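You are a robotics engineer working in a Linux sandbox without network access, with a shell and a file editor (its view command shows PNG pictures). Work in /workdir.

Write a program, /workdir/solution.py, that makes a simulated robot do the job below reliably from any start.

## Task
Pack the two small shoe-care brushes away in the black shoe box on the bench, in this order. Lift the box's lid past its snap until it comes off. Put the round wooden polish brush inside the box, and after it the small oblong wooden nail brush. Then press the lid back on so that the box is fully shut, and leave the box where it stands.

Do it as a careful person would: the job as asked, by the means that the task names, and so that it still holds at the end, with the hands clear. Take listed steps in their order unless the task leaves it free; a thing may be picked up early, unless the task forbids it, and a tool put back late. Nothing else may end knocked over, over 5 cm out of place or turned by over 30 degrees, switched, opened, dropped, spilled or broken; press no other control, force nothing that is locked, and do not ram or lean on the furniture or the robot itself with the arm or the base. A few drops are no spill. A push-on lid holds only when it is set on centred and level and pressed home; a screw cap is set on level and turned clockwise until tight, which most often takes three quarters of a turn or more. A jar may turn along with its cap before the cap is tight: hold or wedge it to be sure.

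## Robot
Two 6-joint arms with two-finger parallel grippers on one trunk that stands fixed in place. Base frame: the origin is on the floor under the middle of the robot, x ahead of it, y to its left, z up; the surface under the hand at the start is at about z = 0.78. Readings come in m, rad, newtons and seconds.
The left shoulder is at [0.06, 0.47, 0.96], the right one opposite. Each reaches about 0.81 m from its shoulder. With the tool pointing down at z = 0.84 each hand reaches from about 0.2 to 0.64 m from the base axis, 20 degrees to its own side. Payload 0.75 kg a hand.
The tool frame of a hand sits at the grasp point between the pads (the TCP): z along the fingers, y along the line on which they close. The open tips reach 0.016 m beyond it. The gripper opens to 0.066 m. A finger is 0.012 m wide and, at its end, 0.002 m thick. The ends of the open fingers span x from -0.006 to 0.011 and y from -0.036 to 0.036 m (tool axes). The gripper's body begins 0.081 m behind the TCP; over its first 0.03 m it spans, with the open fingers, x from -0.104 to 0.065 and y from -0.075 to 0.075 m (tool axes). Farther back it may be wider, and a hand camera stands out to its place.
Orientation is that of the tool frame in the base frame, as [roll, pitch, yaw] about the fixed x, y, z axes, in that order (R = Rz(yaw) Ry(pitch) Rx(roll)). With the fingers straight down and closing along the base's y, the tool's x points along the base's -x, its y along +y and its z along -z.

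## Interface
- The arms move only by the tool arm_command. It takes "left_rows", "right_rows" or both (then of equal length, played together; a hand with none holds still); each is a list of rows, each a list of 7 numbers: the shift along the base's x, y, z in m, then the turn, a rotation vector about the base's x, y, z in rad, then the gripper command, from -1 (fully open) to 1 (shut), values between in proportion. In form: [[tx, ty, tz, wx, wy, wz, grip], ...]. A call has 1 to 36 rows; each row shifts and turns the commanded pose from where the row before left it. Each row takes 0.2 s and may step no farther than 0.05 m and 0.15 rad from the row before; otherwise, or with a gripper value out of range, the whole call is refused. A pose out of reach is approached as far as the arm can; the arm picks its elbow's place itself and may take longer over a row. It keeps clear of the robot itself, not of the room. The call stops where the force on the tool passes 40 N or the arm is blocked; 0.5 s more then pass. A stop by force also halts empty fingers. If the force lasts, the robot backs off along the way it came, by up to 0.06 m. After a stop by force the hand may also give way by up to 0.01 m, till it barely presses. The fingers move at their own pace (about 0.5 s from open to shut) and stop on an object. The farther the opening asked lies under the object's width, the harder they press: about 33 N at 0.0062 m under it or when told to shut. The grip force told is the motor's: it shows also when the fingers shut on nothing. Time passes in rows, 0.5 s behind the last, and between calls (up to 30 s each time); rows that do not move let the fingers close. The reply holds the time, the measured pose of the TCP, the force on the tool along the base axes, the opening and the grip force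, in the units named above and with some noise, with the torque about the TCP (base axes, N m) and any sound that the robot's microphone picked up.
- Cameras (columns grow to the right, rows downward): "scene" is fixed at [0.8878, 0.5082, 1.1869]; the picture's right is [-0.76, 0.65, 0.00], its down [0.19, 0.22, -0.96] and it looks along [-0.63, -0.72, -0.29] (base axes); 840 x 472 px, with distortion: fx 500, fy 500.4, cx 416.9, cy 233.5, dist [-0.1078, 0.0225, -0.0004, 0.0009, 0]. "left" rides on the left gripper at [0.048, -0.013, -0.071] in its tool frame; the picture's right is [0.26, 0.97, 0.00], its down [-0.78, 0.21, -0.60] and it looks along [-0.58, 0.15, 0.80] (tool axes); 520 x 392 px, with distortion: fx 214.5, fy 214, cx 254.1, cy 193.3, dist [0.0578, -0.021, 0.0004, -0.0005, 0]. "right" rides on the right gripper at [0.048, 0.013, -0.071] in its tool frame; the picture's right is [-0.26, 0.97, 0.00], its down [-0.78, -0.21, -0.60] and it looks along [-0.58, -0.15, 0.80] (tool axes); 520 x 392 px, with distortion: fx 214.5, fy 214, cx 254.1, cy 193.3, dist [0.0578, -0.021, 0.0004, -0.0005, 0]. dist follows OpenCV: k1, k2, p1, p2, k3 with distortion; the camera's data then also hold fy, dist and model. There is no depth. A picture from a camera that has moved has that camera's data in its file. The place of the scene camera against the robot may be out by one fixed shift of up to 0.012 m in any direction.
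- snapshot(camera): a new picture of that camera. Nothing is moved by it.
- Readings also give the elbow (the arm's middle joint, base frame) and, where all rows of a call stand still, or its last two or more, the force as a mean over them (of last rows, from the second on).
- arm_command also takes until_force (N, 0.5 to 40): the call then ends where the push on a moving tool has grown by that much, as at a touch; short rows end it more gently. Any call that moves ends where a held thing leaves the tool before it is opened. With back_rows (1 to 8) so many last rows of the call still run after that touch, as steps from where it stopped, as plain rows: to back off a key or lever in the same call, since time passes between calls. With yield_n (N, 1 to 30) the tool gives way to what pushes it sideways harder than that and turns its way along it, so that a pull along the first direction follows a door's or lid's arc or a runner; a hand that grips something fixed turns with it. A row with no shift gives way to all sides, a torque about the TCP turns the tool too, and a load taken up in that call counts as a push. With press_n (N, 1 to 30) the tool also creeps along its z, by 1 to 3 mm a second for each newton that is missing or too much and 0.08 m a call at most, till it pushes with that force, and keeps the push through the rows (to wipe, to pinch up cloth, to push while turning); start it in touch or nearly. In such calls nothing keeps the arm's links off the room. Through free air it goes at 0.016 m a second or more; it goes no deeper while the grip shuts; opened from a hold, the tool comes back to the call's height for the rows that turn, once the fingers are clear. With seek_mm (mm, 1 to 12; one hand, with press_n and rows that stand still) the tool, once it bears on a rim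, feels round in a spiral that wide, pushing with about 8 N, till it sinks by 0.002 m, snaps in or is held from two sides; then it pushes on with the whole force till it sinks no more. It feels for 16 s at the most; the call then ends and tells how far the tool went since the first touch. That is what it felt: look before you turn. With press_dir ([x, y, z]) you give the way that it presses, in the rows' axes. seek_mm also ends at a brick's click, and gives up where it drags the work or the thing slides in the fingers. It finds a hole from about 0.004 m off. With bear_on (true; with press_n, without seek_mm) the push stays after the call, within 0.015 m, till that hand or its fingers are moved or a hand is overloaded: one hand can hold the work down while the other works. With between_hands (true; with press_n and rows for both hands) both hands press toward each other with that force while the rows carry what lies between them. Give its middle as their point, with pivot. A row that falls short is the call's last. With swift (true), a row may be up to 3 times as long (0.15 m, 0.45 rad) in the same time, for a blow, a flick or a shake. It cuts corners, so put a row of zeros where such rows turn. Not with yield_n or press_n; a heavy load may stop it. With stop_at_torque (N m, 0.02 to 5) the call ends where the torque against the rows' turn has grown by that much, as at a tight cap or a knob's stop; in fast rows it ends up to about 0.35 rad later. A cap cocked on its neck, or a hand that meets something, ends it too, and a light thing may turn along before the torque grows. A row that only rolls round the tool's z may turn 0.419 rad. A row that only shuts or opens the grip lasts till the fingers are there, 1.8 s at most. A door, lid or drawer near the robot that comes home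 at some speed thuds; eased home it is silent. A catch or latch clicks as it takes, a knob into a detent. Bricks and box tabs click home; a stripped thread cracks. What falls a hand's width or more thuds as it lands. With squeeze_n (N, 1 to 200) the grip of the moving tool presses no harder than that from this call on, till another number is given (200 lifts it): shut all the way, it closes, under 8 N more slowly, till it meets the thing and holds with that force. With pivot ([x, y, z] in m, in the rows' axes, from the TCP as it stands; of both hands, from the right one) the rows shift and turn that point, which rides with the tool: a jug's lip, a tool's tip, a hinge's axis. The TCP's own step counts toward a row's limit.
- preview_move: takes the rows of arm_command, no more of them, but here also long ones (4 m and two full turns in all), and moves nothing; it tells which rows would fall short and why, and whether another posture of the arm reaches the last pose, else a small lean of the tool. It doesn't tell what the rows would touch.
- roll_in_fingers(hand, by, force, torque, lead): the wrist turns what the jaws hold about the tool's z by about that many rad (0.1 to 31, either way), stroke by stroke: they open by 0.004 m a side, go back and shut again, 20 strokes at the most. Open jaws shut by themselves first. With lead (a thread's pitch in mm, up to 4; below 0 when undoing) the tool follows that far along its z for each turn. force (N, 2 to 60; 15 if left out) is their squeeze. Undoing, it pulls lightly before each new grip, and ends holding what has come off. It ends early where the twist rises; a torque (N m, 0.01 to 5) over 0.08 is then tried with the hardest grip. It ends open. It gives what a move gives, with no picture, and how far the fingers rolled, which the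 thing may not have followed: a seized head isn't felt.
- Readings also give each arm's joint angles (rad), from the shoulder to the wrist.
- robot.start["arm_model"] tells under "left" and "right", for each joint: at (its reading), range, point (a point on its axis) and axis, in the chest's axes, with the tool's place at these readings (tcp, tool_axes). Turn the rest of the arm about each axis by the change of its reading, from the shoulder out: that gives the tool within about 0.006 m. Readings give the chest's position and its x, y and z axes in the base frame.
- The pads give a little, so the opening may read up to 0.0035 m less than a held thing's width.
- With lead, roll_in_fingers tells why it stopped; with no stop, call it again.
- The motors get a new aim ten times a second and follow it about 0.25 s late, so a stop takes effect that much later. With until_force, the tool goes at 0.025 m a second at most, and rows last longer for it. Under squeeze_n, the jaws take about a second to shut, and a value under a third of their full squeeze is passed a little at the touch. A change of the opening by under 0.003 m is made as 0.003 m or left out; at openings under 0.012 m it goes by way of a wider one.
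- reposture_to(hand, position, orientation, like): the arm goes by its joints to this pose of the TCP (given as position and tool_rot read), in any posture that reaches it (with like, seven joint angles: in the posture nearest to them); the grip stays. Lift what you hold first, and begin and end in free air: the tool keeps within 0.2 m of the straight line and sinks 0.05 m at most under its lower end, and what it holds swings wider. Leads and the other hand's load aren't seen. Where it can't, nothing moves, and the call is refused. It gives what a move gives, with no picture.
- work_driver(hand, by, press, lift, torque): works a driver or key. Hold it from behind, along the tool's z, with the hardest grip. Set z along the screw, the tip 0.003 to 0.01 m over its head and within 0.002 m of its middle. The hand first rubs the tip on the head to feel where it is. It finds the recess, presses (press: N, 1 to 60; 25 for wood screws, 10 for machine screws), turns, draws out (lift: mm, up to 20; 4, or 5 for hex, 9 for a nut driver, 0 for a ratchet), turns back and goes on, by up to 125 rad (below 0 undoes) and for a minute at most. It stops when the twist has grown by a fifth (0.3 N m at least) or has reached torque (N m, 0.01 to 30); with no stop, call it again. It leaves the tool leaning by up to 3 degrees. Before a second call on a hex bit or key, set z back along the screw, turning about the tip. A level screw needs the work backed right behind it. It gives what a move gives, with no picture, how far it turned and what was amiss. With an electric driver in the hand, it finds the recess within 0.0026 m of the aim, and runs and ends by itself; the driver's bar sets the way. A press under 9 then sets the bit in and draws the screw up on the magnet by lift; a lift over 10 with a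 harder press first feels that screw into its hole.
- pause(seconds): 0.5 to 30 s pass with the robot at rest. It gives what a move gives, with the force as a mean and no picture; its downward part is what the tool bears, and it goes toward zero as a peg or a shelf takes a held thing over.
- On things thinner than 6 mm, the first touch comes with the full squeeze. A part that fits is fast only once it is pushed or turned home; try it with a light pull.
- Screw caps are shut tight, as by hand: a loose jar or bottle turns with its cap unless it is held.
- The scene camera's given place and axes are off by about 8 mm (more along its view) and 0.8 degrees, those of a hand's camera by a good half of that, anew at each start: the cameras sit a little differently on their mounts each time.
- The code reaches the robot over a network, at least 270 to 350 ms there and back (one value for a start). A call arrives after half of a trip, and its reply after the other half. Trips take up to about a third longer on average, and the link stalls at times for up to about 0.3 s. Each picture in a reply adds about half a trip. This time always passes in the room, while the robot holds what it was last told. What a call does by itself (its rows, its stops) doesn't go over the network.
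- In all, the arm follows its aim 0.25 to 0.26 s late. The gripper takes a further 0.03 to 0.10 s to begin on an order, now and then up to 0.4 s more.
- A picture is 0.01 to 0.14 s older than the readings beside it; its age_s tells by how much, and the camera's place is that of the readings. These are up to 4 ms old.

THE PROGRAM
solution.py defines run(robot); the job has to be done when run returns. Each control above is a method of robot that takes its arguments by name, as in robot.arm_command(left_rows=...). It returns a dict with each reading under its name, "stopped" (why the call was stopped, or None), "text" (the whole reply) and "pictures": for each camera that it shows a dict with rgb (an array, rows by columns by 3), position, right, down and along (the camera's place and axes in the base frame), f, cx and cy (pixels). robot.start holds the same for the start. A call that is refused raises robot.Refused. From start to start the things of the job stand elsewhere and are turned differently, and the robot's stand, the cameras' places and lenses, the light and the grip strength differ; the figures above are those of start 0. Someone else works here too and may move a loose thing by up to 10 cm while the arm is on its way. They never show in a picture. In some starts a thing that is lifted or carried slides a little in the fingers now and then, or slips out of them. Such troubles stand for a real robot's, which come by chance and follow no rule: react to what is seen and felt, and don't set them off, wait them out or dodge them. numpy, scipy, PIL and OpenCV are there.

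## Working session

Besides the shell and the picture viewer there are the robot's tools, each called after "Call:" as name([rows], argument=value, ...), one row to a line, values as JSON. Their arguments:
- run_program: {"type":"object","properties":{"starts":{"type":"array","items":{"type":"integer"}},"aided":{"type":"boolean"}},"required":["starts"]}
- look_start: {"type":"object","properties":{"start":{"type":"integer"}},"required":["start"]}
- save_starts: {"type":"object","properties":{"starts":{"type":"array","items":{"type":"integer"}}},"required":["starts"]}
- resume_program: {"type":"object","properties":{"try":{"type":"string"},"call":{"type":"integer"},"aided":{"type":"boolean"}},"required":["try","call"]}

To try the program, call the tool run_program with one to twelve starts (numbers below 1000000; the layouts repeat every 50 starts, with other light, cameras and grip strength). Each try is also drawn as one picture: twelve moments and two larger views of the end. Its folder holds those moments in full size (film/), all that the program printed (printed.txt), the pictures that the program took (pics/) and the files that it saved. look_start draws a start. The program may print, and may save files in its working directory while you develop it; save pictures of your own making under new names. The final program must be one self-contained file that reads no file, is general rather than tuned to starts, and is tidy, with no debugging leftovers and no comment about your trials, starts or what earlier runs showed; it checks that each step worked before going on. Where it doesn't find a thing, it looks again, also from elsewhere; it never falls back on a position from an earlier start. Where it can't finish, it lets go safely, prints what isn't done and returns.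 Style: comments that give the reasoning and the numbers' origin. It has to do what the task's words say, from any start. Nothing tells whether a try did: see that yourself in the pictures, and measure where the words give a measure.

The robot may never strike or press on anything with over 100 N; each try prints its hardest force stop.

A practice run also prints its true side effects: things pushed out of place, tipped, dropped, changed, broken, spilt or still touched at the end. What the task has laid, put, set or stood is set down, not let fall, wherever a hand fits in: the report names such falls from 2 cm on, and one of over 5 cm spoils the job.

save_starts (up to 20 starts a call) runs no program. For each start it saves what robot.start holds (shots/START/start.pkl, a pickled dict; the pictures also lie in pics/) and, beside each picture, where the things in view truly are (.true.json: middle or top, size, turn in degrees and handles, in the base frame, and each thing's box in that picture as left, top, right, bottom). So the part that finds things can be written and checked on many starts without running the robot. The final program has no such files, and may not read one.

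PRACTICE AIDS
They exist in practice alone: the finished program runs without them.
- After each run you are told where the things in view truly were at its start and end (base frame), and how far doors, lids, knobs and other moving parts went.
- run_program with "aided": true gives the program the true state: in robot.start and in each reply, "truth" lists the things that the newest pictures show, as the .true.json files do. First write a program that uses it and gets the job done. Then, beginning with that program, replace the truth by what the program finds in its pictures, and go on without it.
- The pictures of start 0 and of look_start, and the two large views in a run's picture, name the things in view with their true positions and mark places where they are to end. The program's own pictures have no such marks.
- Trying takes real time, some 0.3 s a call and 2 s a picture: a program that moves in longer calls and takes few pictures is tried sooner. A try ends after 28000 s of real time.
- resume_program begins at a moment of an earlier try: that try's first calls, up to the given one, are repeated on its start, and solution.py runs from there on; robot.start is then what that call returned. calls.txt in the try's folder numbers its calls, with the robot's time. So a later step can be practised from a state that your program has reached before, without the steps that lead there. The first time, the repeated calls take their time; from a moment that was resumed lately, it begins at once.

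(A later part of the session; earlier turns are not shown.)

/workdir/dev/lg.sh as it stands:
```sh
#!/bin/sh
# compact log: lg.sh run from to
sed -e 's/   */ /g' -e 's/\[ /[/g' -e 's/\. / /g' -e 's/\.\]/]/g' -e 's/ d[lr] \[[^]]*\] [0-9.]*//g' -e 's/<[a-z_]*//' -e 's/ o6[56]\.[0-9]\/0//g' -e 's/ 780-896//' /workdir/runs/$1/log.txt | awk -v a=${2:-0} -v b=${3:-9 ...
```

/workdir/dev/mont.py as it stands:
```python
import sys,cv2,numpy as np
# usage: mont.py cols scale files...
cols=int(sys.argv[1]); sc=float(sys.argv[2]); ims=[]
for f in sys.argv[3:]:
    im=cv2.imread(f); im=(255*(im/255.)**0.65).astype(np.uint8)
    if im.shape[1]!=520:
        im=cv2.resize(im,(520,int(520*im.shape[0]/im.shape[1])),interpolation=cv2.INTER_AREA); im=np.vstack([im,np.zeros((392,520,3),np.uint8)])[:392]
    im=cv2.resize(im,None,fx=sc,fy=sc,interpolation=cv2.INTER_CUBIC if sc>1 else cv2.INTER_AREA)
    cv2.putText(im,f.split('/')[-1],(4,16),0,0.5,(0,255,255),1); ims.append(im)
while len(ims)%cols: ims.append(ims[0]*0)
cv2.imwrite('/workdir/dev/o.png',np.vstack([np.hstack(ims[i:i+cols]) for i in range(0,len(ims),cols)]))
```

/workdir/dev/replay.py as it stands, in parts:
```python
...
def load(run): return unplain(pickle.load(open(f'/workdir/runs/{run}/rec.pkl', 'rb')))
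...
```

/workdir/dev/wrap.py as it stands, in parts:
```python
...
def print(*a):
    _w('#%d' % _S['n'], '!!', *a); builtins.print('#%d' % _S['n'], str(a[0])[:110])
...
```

```bash
cd /workdir; sh dev/lg.sh 025_start6 66 172 200 | grep -v -E "miss|sight" | grep -v "travel.*| $" | cut -c1-140; echo; sh dev/lg.sh 025_start9 30 88 200 | grep -v -E "miss" | grep -E "lid\[|!!|sight" | cut -c1-150
```

```text
#67 brushes roun0 [576 161] y-6 s1.04 v1.00
#69 brushes~ roun0 [576 161] y-18 s0.98 v1.00
#70 119s pick L[574 166 880] F[-19 9 1] | round[515 172 811 y166 t0 780-842]
#71 brushes~ roun0 [559 139] y-24 s0.14 v1.00
#71 !! Setback: the round polish brush is not where it was
#73 brushes roun0 [516 158] y-4 s1.10 v1.00 nail0 [363 63] y76 s0.66 v0.64
#75 brushes roun0 [513 164] y-2 s1.06 v1.00
#77 brushes~ roun0 [513 164] y-3 s1.10 v1.00
#78 138s pick L[513 171 880] F[-14 9 0] | 
#79 brushes~ roun0 [513 164] y0 s1.06 v1.00
#80 141s pick L[515 166 836] F[3 -1 5] o56.5/0 | 
#81 brushes~ roun0 [513 166] y8 s0.89 v1.00
#82 143s pick L[514 165 835] F[1 1 6] o29.2/25 | round[511 171 811 y165 t0 780-842]
#83 145s pick L[515 165 873] F[-1 1 -9] o29.2/24 | round[512 172 849 y165 t1 817-880]
#83 place hand [459 -36 851] brush [457 -36 826] tilt 4 stretch 0.589
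#84 149s travel L[458 -38 984] F[-12 15 -3] o29.2/25 | round[462 -37 961 y165 t17 922-999]
#87 151s put L[460 -37 984] F[17 -20 4] o29.2/24 | round[465 -38 961 y165 t18 922-1000]
#88 154s put L[460 -31 869] F[-20 25 -2] o29.2/25 | round[461 -27 845 y163 t4 812-878]
#89 156s put L[458 -37 851] F[-6 9 4] o29.2/25 | round[459 -34 828 y162 t5 795-861]
#90 157s put L[458 -38 850] F[2 -2 3] o43.2/0 | round[459 -39 815 y163 t0 784-846]
#91 160s put L[457 -42 994] F[16 -20 2] o43.2/0 | 
#93 brushes roun0 [455 -52] y-8 s0.92 v1.00
#95 brushes nail0 [360 66] y69 s0.74 v0.80
#97 brushes nail0 [363 63] y68 s1.13 v1.00
#99 brushes~ nail0 [363 63] y70 s1.02 v1.00
#100 189s pick L[380 109 847] F[4 0 5] | 
#101 brushes~ nail0 [363 63] y70 s0.79 v1.00
#102 191s pick L[371 94 811] F[-9 8 6] o59.9/0 | 
#103 192s pick L[374 91 812] F[-12 7 5] o59.9/0 | 
#104 brushes~ nail0 [365 64] y65 s0.42 v0.95
#104 !! Setback: the nail brush is not where it was
#106 brushes nail0 [360 64] y70 s0.66 v0.90
#108 brushes nail0 [362 64] y68 s1.13 v1.00
#110 brushes~ nail0 [362 64] y69 s1.07 v1.00
#111 219s pick L[377 102 853] F[3 -1 5] | 
#112 brushes~ nail0 [362 64] y68 s1.01 v1.00
#113 222s pick L[370 91 810] F[4 -2 5] o59.9/0 | 
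#114 223s pick L[372 89 811] F[-12 8 3] o59.9/0 | 
#115 brushes~ nail0 [362 64] y69 s0.74 v1.00
#116 225s pick L[373 88 811] F[-1 1 5] o35.1/25 | nail[368 72 797 y68 t0 780-814]
#117 >> ['stopped in row 4 (left hand): the held thing left the tool; the commanded pose is now the measured one']
#117 228s pick L[374 88 851] F[-2 2 0] o0.0/18 | 
#117 !! Setback: stopped in row 4 (left hand): the held thing left the tool
#119 brushes nail0 [360 66] y76 s0.66 v0.76
#121 brushes nail0 [363 63] y68 s1.15 v1.00
#123 brushes~ nail0 [363 63] y66 s1.06 v1.00
#124 253s pick L[378 100 855] F[-12 8 1] | 
#125 brushes~ nail0 [363 63] y68 s1.02 v1.00
#126 256s pick L[371 89 812] F[4 -2 6] o59.9/0 | 
#127 257s pick L[374 91 813] F[-13 10 4] o59.9/0 | 
#128 brushes~ nail0 [365 63] y70 s0.75 v1.00
#129 259s pick L[375 90 813] F[-13 9 3] o35.3/25 | nail[368 71 797 y67 t0 780-814]
#130 261s pick L[375 90 852] F[-2 1 -9] o35.3/25 | nail[369 72 836 y67 t1 819-853]
#130 place hand [497 -20 855] brush [506 -11 824] tilt 46 stretch 0.590
#131 >> ['stopped in row 5 (left hand): the held thing left the tool; the commanded pose is now the measured one']
#131 264s travel L[382 86 1001] F[3 -2 2] o0.0/20 | nail[397 168 797 y96 t0 780-814]
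#132 265s put L[383 86 1002] F[-11 8 -5] o0.0/20 | 
#132 !! Setback: stopped in row 5 (left hand): the held thing left the tool
#134 brushes nail0 [395 155] y96 s1.04 v0.73
#136 brushes nail0 [393 158] y97 s1.14 v1.00
#138 brushes~ nail0 [394 159] y96 s0.89 v0.91
#139 295s pick L[390 212 847] F[-11 4 4] | 
#140 brushes~ nail0 [394 159] y97 s0.73 v0.85
#141 298s pick L[392 190 811] F[-7 4 7] o59.9/0 | 
#142 brushes~ nail0 [404 158] y104 s0.29 v0.43
#143 300s pick L[393 190 811] F[-5 3 3] o35.3/25 | nail[398 168 797 y94 t0 780-814]
#144 302s pick L[392 189 850] F[-2 0 -9] o35.3/25 | nail[397 167 836 y94 t0 818-853]
#144 place hand [494 -4 862] brush [493 -4 826] tilt 66 stretch 0.588
#145 >> ['stopped in row 7 (left hand): the held thing left the tool; the commanded pose is now the measured one']
#145 305s travel L[404 177 998] F[-1 0 -1] o0.0/18 | nail[355 266 797 y-153 t77 776-819]
#146 306s put L[407 179 1004] F[-5 1 -7] o0.0/18 | 
#146 !! Setback: stopped in row 7 (left hand): the held thing left the tool
#148 brushes nail1 [356 256] y26 s1.00 v1.00
#150 brushes nail1 [353 258] y25 s0.94 v1.00
#152 brushes~ nail1 [341 257] y28 s0.59 v1.00
#153 334s pick L[294 235 839] F[-5 9 5] | 
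#154 brushes~ nail1 [320 247] y30 s0.08 v1.00
#154 !! Setback: the nail brush is not where it was
#156 brushes nail1 [351 260] y26 s1.03 v1.00
#158 brushes nail1 [354 257] y25 s0.93 v1.00
#160 brushes~ nail1 [359 269] y28 s0.29 v1.00
#160 !! Setback: the nail brush is not where it was
#162 brushes nail1 [354 263] y25 s0.99 v1.00
#164 brushes nail1 [353 262] y25 s0.93 v1.00
#166 brushes~ nail1 [343 264] y25 s0.77 v1.00
#167 391s pick L[298 250 847] F[-2 0 -8] | 
#168 brushes~ nail1 [340 262] y26 s0.74 v1.00
#169 393s pick L[311 254 802] F[-4 1 11] o59.9/1 | 
#170 394s pick L[313 251 806] F[1 3 -9] o59.6/0 | 
#171 brushes~ nail1 [340 254] y16 s0.45 v1.00
#171 !! Setback: the nail brush is not where it was
#172 397s leave L[319 251 1001] F[0 0 -8] o59.6/0 R[508 -484 1002] F[0 0 -9] | 
#172 !! Not done: put the nail brush in; press the lid back on
end lid[513 -236 885 y-89 t11 839-932] box[513 -102 838 y-89 t0] round[459 -39 815 y163 t0 784-846] nail[355 266 797 y-153 t77 776-819]

#30 sight [93] [0.64] s2.6 box [467 -50] y1.7 | 
#31 52s pinch_lid R[474 -217 887] F[-9 -2 5] o35.0/29 | lid[468 -43 884 y-90 t0 865-903] box[467 -43 838 y-89 t0]
#32 55s lift_lid R[465 -249 950] F[5 1 4] o35.0/28 | lid[448 -76 969 y-86 t9 921-1017] box[467 -42 838 y-89 t0]
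#34 sight [69 105] [0.72 0.74] s2.0 box [468 -46] y1.9 lid/seat [-8 -28 78] [5.1 -6.3 -1.3] | lid[446 -76 969 y-86 t10 921-1018]
#35 58s lift_lid R[468 -254 933] F[-16 2 4] o35.0/28 | lid[438 -83 962 y-82 t12 906-1019]
#36 60s lift_lid R[468 -254 910] F[-12 0 6] o35.0/29 | lid[438 -83 941 y-82 t12 883-998]
#37 62s lift_lid R[477 -254 906] F[-16 0 6] o35.0/29 | lid[448 -82 935 y-82 t11 882-988]
#38 64s lift_lid R[484 -254 900] F[-17 1 6] o35.0/29 | lid[457 -82 932 y-83 t10 884-979]
#39 65s lift_lid R[482 -254 894] F[9 1 4] o35.0/28 | lid[459 -82 929 y-84 t12 878-981]
#40 68s lift_lid R[476 -255 880] F[-1 1 0] o0.0/21 | lid[459 -85 962 y-86 t35 853-1071] box[462 -25 838 y-89 t0]
#41 69s lift_lid R[476 -255 880] F[-7 0 2] | lid[456 -60 911 y-86 t5 878-944]
#43 !! Setback: stopped in row 4 (right hand): the held thing left the tool
#46 sight [72 37] [0.87 0.41] s2.3 box [463 -32] y1.4 lid/seat [8 -26 18] [-1 -2.4 -0.8] | 
#46 sight [70 69] [0.83 0.73] s2.3 box [464 -31] y1.5 lid/seat [-0 -31 24] [1.4 -2.7 2.1] | 
#48 sight [36] [0.46] s1.0 box [464 -32] y1.5 | 
#52 sight [125] [0.68] s1.0 box [463 -34] y1.4 | 
#53 85s pinch_lid R[477 -221 907] F[-7 -1 2] o36.1/29 | lid[456 -58 914 y-86 t4 883-944] box[462 -25 840 y-89 t1 780-900]
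#54 87s lift_lid R[463 -224 949] F[18 3 -9] o33.1/29 | lid[445 -57 949 y-87 t6 920-979] box[456 -32 865 y-91 t9 780-950]
#56 sight [28 100] [0.45 0.68] s1.6 box [465 -33] y1.3 lid/seat [-20 -32 66] [0.4 -7.6 3.2] | lid[444 -57 951 y-87 t7 922-980] box[459 -38 843 y-91 t2
#57 90s lift_lid R[464 -222 934] F[-13 -2 6] o33.1/30 | lid[449 -58 957 y-88 t9 909-1006] box[459 -40 838 y-91 t0]
#58 92s lift_lid R[463 -222 932] F[-9 0 5] o33.1/29 | lid[448 -58 955 y-88 t9 908-1003]
#59 94s lift_lid R[462 -221 910] F[-13 0 6] o33.1/29 | lid[447 -57 933 y-88 t9 886-980]
#60 95s lift_lid R[471 -221 907] F[-15 0 6] o33.1/29 | lid[456 -57 928 y-88 t8 886-971] box[462 -39 838 y-90 t0]
#61 97s lift_lid R[477 -222 900] F[-16 1 8] o33.1/29 | lid[463 -58 923 y-88 t7 883-963] box[464 -40 838 y-89 t0]
#62 98s lift_lid R[475 -223 891] F[4 -2 3] o33.1/29 | lid[467 -58 913 y-90 t7 874-953] box[465 -40 838 y-89 t0]
#63 100s lift_lid R[471 -221 883] F[5 -1 4] o33.1/29 | lid[463 -57 901 y-90 t6 866-935] box[463 -40 838 y-90 t0]
#64 102s let_lid_go R[470 -221 880] F[6 0 3] | lid[463 -57 897 y-90 t6 861-932]
#71 sight [66 50] [0.73 0.6 ] s2.9 box [464 -51] y0.6 lid/seat [8 -8 10] [4.5 2.2 -1.4] | 
#73 sight [24] [0.33] s0.6 box [465 -51] y0.6 | 
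#77 sight [113] [0.65] s1.2 box [466 -50] y0.9 | box[463 -39 838 y-90 t0]
#78 121s pinch_lid R[468 -217 883] F[-8 -3 6] o35.0/29 | lid[463 -55 899 y-90 t5 867-932] box[463 -38 838 y-90 t0]
#79 125s slide_lid_aside R[468 -339 888] F[-11 4 6] o34.6/28 | lid[463 -176 903 y-90 t4 873-933] box[463 -39 838 y-90 t0]
#80 127s let_lid_go R[468 -340 887] F[-12 2 6] | lid[463 -178 895 y-90 t7 858-932]
#81 129s let_lid_go R[465 -340 867] F[12 -4 -11] | lid[462 -184 885 y-90 t11 838-932]
#83 132s draw_back R[463 -353 869] F[-14 5 5] | lid[461 -196 886 y-91 t10 840-932]
#84 133s draw_back R[463 -395 872] F[-13 6 5] | lid[462 -237 888 y-91 t9 844-932]
#85 136s travel L[349 49 1079] F[1 -1 4] R[473 -424 908] F[3 0 4] | lid[466 -259 906 y-88 t3 878-933] box[463 -39 838 y-90 t0]
#87 sight [86 0] [0.93 0 ] s1.7 box [468 -47] y0.5 lid/seat [16 -158 -1] [13.7 -1.7 0.9] | lid[466 -259 905 y-88 t3 877-932]
#87 !! Setback: the lid is not seen on the box
end lid[426 -256 868 y-102 t24 779-957] box[463 -39 838 y-90 t0] round[517 193 811 y-172 t0 780-842] nail[358 251 797 y-81 t0 780-814]
```

```bash
cd /workdir && for r in runs/02[0135]_*; do awk -v r=$(basename $r) '/ pick L/ && /o3[3-7]\.[0-9]\/[1-3][0-9]/ {match($0,/o3[3-7]\.[0-9]\/[0-9]+/); g=substr($0,RSTART,RLENGTH); if(g!=last || n+2<substr($1,2)+0){printf "%s %s %s; ", r,$1,g}; last=g; n=substr($1,2)+0} /Setback.*left the tool/ {printf "SLIP%s ",$1} END{print ""}' $r/log.txt; done | sed 's/_start/:/g' | cut -c1-200; grep -h "left the tool" -B3 runs/021_start51/log.txt | cut -c1-170 | head -5; ls runs/025_start6/film runs/025_start9/v034*; cat shots/6/pics/000_scene.true.json | python3 -c "
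import json,sys
for t in json.load(sys.stdin)['things']:
    if 'brush' in t['name']: print(t)"
```

```text
SLIP#43 
SLIP#46 
SLIP#103 




SLIP#103 





SLIP#117 SLIP#132 SLIP#146 

SLIP#43 
#101    sight [0] [0.] s0.0 box [465. -48.] y-0.3 dl [0. 0. 0.] 0.0 | 
#101    brushes  nail0 [262. 143.] c0.94 v0.73
#102 179s pick<pack L[279 150 809] F[-2  4  6] o34.9/33 | 
#103 >> ['stopped in row 4 (left hand): the held thing left the tool; the commanded pose is now the measured one']
#103 182s pick<pack L[280 151 849] F[ 1 -1  1] o0.0/25 |  nail[267 152 797 y21 t0 780-814]
runs/025_start9/v034_14_left.jpg
runs/025_start9/v034_15_right.jpg

runs/025_start6/film:
00_0s.png
01_18s.png
02_44s.png
03_64s.png
04_83s.png
05_100s.png
06_135s.png
07_160s.png
08_200s.png
09_250s.png
10_328s.png
11_397s.png
{'name': 'round polish brush', 'centre': [0.575, 0.17, 0.811], 'size': [0.044, 0.044, 0.062], 'yaw': 170.0, 'tilt': 0, 'foot_top_z': [0.78, 0.842], 'box': [244, 382, 283, 440]}
{'name': 'nail brush', 'centre': [0.367, 0.073, 0.797], 'size': [0.095, 0.036, 0.034], 'yaw': 69.0, 'tilt': 0, 'foot_top_z': [0.78, 0.814], 'box': [393, 330, 424, 379]}
```

```bash
cd /workdir && python3 dev/mont.py 3 1 runs/025_start9/v034* runs/025_start9/v071*right* runs/025_start6/v104*brush* runs/025_start6/v128*brush* runs/025_start6/v142*brush* | tail -1; ls runs/025_start9/v034* runs/025_start9/v071*
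```

```text
runs/025_start9/v034_14_left.jpg
runs/025_start9/v034_15_right.jpg
runs/025_start9/v071_25_left.jpg
runs/025_start9/v071_26_right.jpg
```

View /workdir/dev/o.png

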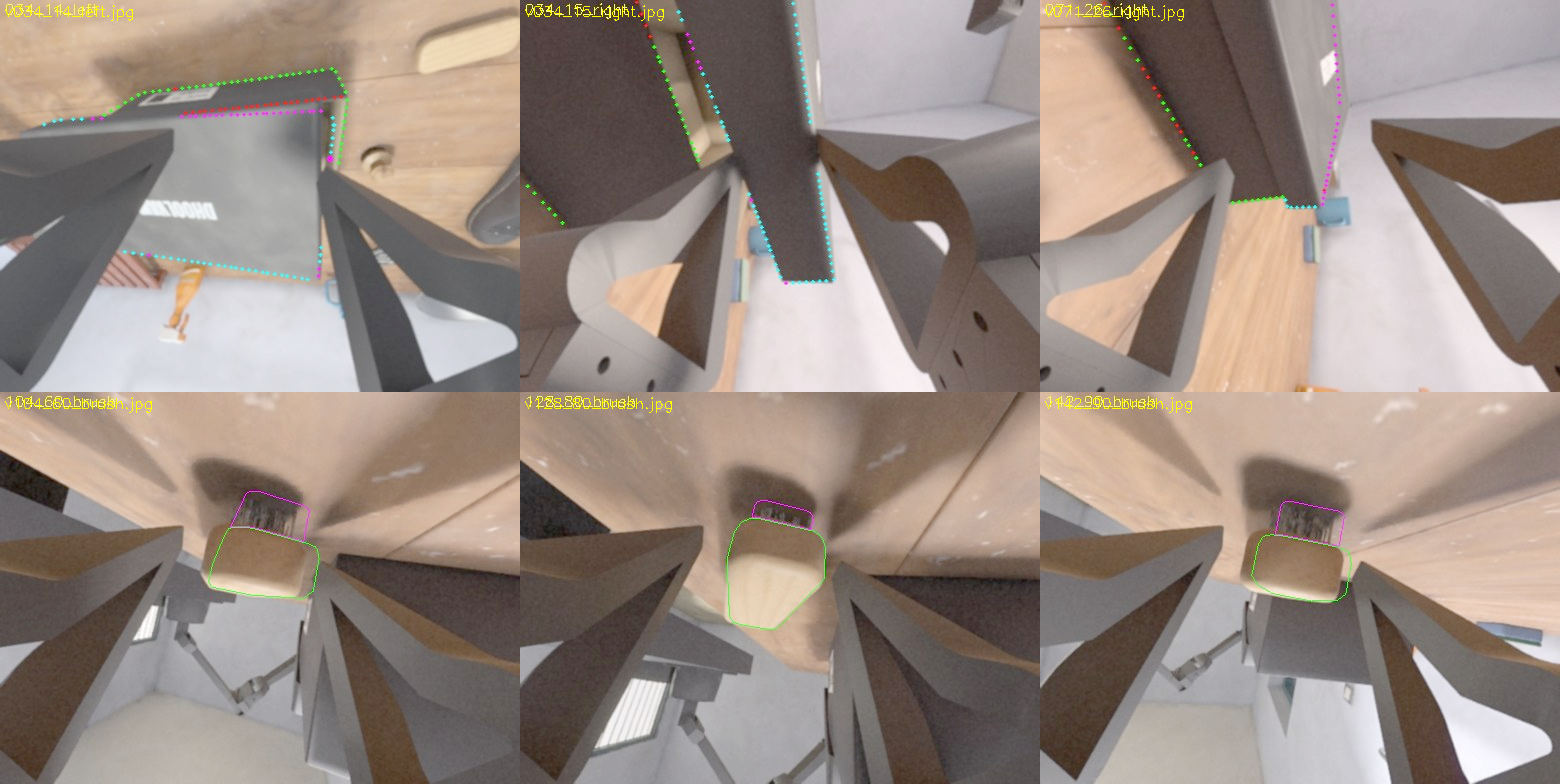

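```bash
cd /workdir; wc -l src/*.py; ls dev; ls | head -50
```

```text
   74 src/a_geom.py
  229 src/b_arm.py
  244 src/c_view.py
   60 src/d_things.py
  176 src/e_brush.py
  172 src/f_plan.py
  190 src/g_eyes.py
  512 src/h_job.py
 1657 total
__pycache__
an.py
camerr.py
d1.py
d2.py
dl.py
ds.pkl
ds.py
e1.py
e10.py
e11.py
e2.py
e3.py
e4.py
e5.py
e6.py
e7.py
e8.py
e9.py
env.py
g1.py
g2.py
ikt.py
k1.py
kin.py
lg.sh
lib0.py
m0.png
m1.png
mk.sh
mont.py
nb.py
nbe.py
nbs.py
nbv.py
nbw.py
o.png
p1.py
p2.py
p3.py
r1.py
r2.py
replay.py
sub.py
t1.py
t2.py
t3.py
t4.py
t5.py
t6.py
v1.py
v2.py
v3.py
v4.py
v5.py
v6.py
v7.py
v8.py
v9.py
wrap.py
x_collect.py
x_lid.py
__pycache__
dev
log.txt
old
pics
runs
shots
solution.py
src
start0
```

```bash
cd /workdir; cat src/a_geom.py src/b_arm.py
```

```text
import copy
import itertools
from collections import namedtuple

import cv2
import numpy as np
from scipy.ndimage import gaussian_filter1d
from scipy.spatial.transform import Rotation

X, Y, Z = np.eye(3)


def unit(v):
    return np.asarray(v, float) / np.linalg.norm(v)


def units(vectors):
    return vectors / np.linalg.norm(vectors, axis=-1, keepdims=True)


def dots(a, b):
    return np.sum(a * b, -1)


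def apart(a, b):
    return np.linalg.norm(a[:2] - b[:2])


def turn(axis, degrees):
    return Rotation.from_rotvec(unit(axis) * np.radians(degrees)).as_matrix()


def exp(rotvec):
    return Rotation.from_rotvec(rotvec).as_matrix()


def log(matrix):
    return Rotation.from_matrix(matrix).as_rotvec()


class Pose:
    """A rigid frame: origin p, axes in the columns of R."""

    def __init__(self, p=(0, 0, 0), R=np.eye(3)):
        self.p, self.R = np.array(p, float), np.array(R, float)

    def __mul__(self, other):
        return Pose(self.at(other.p), self.R @ other.R)

    def at(self, points):
        return np.asarray(points, float) @ self.R.T + self.p

    def inverse(self):
        return Pose(-self.p @ self.R, self.R.T)

    def shifted(self, shift):
        return Pose(self.p + shift, self.R)

    def turned(self, R, about):
        return Pose(about + R @ (self.p - about), R @ self.R)

    def plus(self, step):
        """step: a shift and a rotation vector about the origin, both in the outer axes."""
        return Pose(self.p + step[:3], exp(step[3:]) @ self.R)

    def minus(self, other):
        return np.r_[self.p - other.p, log(self.R @ other.R.T)]


def tool_axes(fingers, closing):
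    """Tool orientation from the way the fingers point (z) and the line they close on (y)."""
    z = unit(fingers)
    y = unit(np.asarray(closing, float) - z * np.dot(closing, z))
    return np.c_[np.cross(y, z), y, z]


# ---------------------------------------------------------------- arms

FULL_OPENING = 0.066
TIP = np.array([0.0045, 0, 0.016])          # midway between the ends of the fingers, in tool axes
DOWN = tool_axes(-Z, Y)
# The wrist gets 0.606 m from the shoulder; an arm stretched that far can no longer be steered.
# From EASY_REACH on, the elbow's friction reads as a force of 25 N and more.
REACH, EASY_REACH = 0.594, 0.575
# A joint stands still until its command leads it by this much (rad, shoulder to wrist);
# measured by turning each joint to and fro in small steps.
DEAD_BAND = np.array([0.003, 0.019, 0.008, 0.005, 0.006, 0.006])
STIFFNESS = np.array([135, 350, 450, 100, 180, 60])     # N m a radian, from pressing on the bench
STIR = 0.003           # a joint's turn (rad) over which the lead swings to its other side


class Arm:
    """One arm: kinematics, and commands that lead the wanted pose by the joints' friction."""

    def __init__(self, side, start):
        self.side = side
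        model = start["arm_model"][side]
        chest = Pose(start["chest position"], np.array(start["chest axes"]).T)
        self.joints = [j for j, axis in enumerate(model["axis"]) if any(axis)]
        self.axes = [unit(chest.R @ model["axis"][j]) for j in self.joints]
        self.points = [chest.at(model["point"][j]) for j in self.joints]
        self.q_model = np.array(model["at"])[self.joints]
        self.tool_model = chest * Pose(model["tcp"], exp(log(np.array(model["tool_axes"]).T)))
        self.shoulder, self.wrist = self.points[1], self.tool_model.inverse().at(self.points[4])
        self.read(start)
        self.command = self.reading
        self.sag = np.zeros(6)       # what the command leads by beyond friction, learnt on the way
        self.offset = np.zeros(6)    # true joint angles minus read ones, as the cameras show them
        self.push = np.zeros(3)      # force asked for
        self.gap = FULL_OPENING      # opening asked for
        self.load = None             # pose of what the fingers hold, in the tool frame

    def read(self, reply):
        value = lambda name: np.array(reply[f"{self.side}_{name}"], float)
        self.reading = Pose(value("position"), Rotation.from_euler("xyz", value("tool_rot")).as_matrix())
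        self.q = value("joint angles")[self.joints]
        self.opening = float(value("opening"))
        self.grip_force = float(value("gripper_force"))
        self.force = value("contact_force")
        self.J = self.forward(self.q)[1]

    @property
    def pose(self):
        return self.reading.plus(self.J @ self.offset)

    def forward(self, q):
        """Tool pose and Jacobian at joint angles q."""
        link, axes, points = Pose(), [], []
        for axis, point, angle in zip(self.axes, self.points, q - self.q_model):
            axes.append(link.R @ axis)
            points.append(link.at(point))
            link = link * Pose().turned(exp(axis * angle), point)
        tool = link * self.tool_model
        return tool, np.c_[np.cross(axes, tool.p - np.array(points)), axes].T

    def solve(self, pose, q):
        """Joint angles near q for a pose, and their Jacobian."""
        tool, J = self.forward(q)
        # The last joint takes up the roll first, or a large one would flip the wrist.
        R = tool.R.T @ pose.R
        q = q + np.eye(6)[5] * np.arctan2(R[1, 0] - R[0, 1], R[0, 0] + R[1, 1]) * (J[3:, 5] @ tool.R[:, 2])
        for _ in range(40):
            q[2] = max(q[2], 0.1)                           # the elbow bends one way only
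            q[5] = (q[5] + np.pi) % (2 * np.pi) - np.pi     # the hand rolls half a turn either way
            tool, J = self.forward(q)
            miss = pose.minus(tool)
            if np.abs(miss).max() < 1e-4:
                break
            step = np.linalg.solve(J.T @ J + 1e-5 * np.eye(6), J.T @ miss)
            q += step * min(1, 0.3 / np.abs(step).max())
        return q, J

    def stretch(self, p, R):
        """Distance from shoulder to wrist for tool positions p and orientation R."""
        return np.linalg.norm(p + R @ self.wrist - self.shoulder, axis=-1)

    def within_reach(self, pose, ahead=0.0):
        """The pose, leant toward the shoulder as far as is needed, about a point `ahead` of the fingers."""
        # Only low down, among the things, is the way the hand leans worth a stretched arm.
        reach = np.interp(pose.p[2], [0.9, 0.97], [REACH, EASY_REACH])
        axis, point = np.cross(pose.R[:, 2], pose.p - self.shoulder), pose.at(ahead * Z)
        for _ in range(120):
            if self.stretch(pose.p, pose.R) <= reach:
                break
            pose = pose.turned(turn(axis, 0.5), point)
        return pose

    def route(self, *goals):
        """Straight ways to the goals, on which the hand turns as its joints' ranges allow."""
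        path, q, p = [], self.q, self.pose.p
        for goal in map(self.within_reach, goals):
            q_goal = self.solve(goal, q)[0]
            n = int(np.abs(q_goal - q).max() / 0.4) + 1
            path += [Pose(p + (goal.p - p) * k / n, self.forward(q + (q_goal - q) * k / n)[0].R)
                     for k in range(1, n)] + [goal]
            q, p = q_goal, goal.p
        return path

    def commands(self, path, push):
        """Commanded poses that make the hand follow the true poses of `path`.

        Each joint's command is put a dead band ahead of it on the side toward which it has to
        turn, and farther by what the force `push` takes, which sets in evenly along the path.
        A hand that only has to stand up to that force gets no lead, so that friction helps it.
        """
        band = DEAD_BAND * (distance(self.pose, path[-1]) > 1e-6)
        q, J = self.solve(self.reading, self.q)
        lead = np.linalg.lstsq(J, self.command.minus(self.reading), rcond=1e-3)[0] - self.sag
        lead = np.clip(lead - self.push @ J[:3] / STIFFNESS, -DEAD_BAND, DEAD_BAND)
        result = []
        for pose, force in zip(path, np.linspace(self.push, push, len(path) + 1)[1:]):
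            pose = self.within_reach(pose)
            J = self.solve(pose.plus(-J @ self.offset), q)[1]
            pose = self.within_reach(pose.plus(-J @ self.offset))
            q_next, J = self.solve(pose, q)
            lead = np.clip(lead + 2 * band * (q_next - q) / STIR, -band, band)
            q = q_next
            result.append(pose.plus(J @ (lead + self.sag + force @ J[:3] / STIFFNESS)))
        self.lead, self.push = lead, np.array(push, float)
        return result

    def learn_sag(self):
        """After a move through free air, what the command leads by beyond friction is sag."""
        J = self.forward(self.q)[1]
        sag = np.linalg.lstsq(J, self.command.minus(self.reading), rcond=1e-3)[0] - self.lead
        self.sag += 0.7 * (np.clip(sag, -0.05, 0.05) - self.sag)


def between(start, goals, step, swing, least=1):
    """Poses from start through the goals, at most `step` m and `swing` rad apart."""
    path = []
    for goal in goals:
        way = goal.minus(start)
        n = max(int(max(np.linalg.norm(way[:3]) / step, np.linalg.norm(way[3:]) / swing)) + 1, least)
        path += [start.plus(way * k / n) for k in range(1, n + 1)]
        start = goal
    return path


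def distance(a, b):
    """How far two poses lie apart; a turn counts as the shift that it gives 0.15 m away."""
    return np.linalg.norm(a.minus(b) * [1, 1, 1, 0.15, 0.15, 0.15])


class Setback(Exception):
    """A step did not work this time."""


class Body:
    """Both arms, moved along paths of true poses."""

    def __init__(self, robot):
        self.robot = robot
        self.left, self.right = Arm("left", robot.start), Arm("right", robot.start)
        self.arms = (self.left, self.right)
        self.sounds = ""

    def listen(self, reply):
        self.sounds += " ".join(line for line in reply["text"].splitlines() if line.startswith("heard"))

    def take(self, reply):
        self.listen(reply)
        for arm in self.arms:
            arm.read(reply)
            # Nothing that is carried here is under 0.02 m thick.
            if arm.opening < 0.018:
                arm.load = None

    def play(self, commands, rest=0):
        """Send commanded poses, one list for each arm that moves; return why they stopped short."""
        rows = {}
        for arm, poses in commands.items():
            # Rows are limited to 0.05 m and 0.15 rad.
            poses = between(arm.command, poses, 0.048, 0.145)
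            grip = float(np.clip(1 - 2 * arm.gap / FULL_OPENING, -1, 1))
            rows[arm] = [[*map(float, b.minus(a)), grip] for a, b in zip([arm.command] + poses, poses)]
            arm.command = poses[-1]
        count = max(map(len, rows.values())) + rest
        for own in rows.values():
            own += [[0.0] * 6 + own[-1][6:]] * (count - len(own))
        for k in range(0, count, 36):
            reply = self.robot.arm_command(**{f"{arm.side}_rows": own[k:k + 36] for arm, own in rows.items()})
            self.take(reply)
            if reply["stopped"] or "as far as the arm can" in reply["text"]:
                for arm in rows:
                    arm.command, arm.push = arm.reading, np.zeros(3)
                return reply["stopped"] or "a pose was out of reach"
        return None

    def move(self, goals, step=0.03, swing=0.11, least=1, push=None, touching=False, rest=0):
        """Move arms through their goals ({arm: pose or poses}), `step` m and `swing` rad a row."""
        paths = {arm: between(arm.pose, poses if isinstance(poses, list) else [poses], step, swing, least)
                 for arm, poses in goals.items()}
        for restarts in itertools.count():
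            stop = self.play({arm: arm.commands(path, (push or {}).get(arm, np.zeros(3)))
                              for arm, path in paths.items()}, rest)
            if not stop:
                break
            # A stretched arm's own friction can pass the force limit; a real load bears it up.
            friction = "force" in stop and any(arm.stretch(arm.pose.p, arm.pose.R) > EASY_REACH - 0.01
                                               and arm.force[2] < 20 for arm in goals)
            if push or not friction or restarts == 3:
                raise Setback(stop.split(";")[0])
            for arm, path in paths.items():
                paths[arm] = path[np.argmin([distance(pose, arm.pose) for pose in path]):]
        if not (touching or push):
            for arm in goals:
                arm.learn_sag()

    def settle(self, goals, within=0.002, **options):
        """Move, then correct until the readings agree with the goals."""
        self.move(goals, **options)
        ends = {arm: arm.within_reach(poses[-1] if isinstance(poses, list) else poses)
                for arm, poses in goals.items()}
        for _ in range(3):
            off = {arm: pose for arm, pose in ends.items() if distance(pose, arm.pose) > within}
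            if not off:
                break
            self.move(off)

    def set_gap(self, arm, gap):
        arm.gap, arm.load = gap, None
        self.play({arm: [arm.command]}, rest=2)
```

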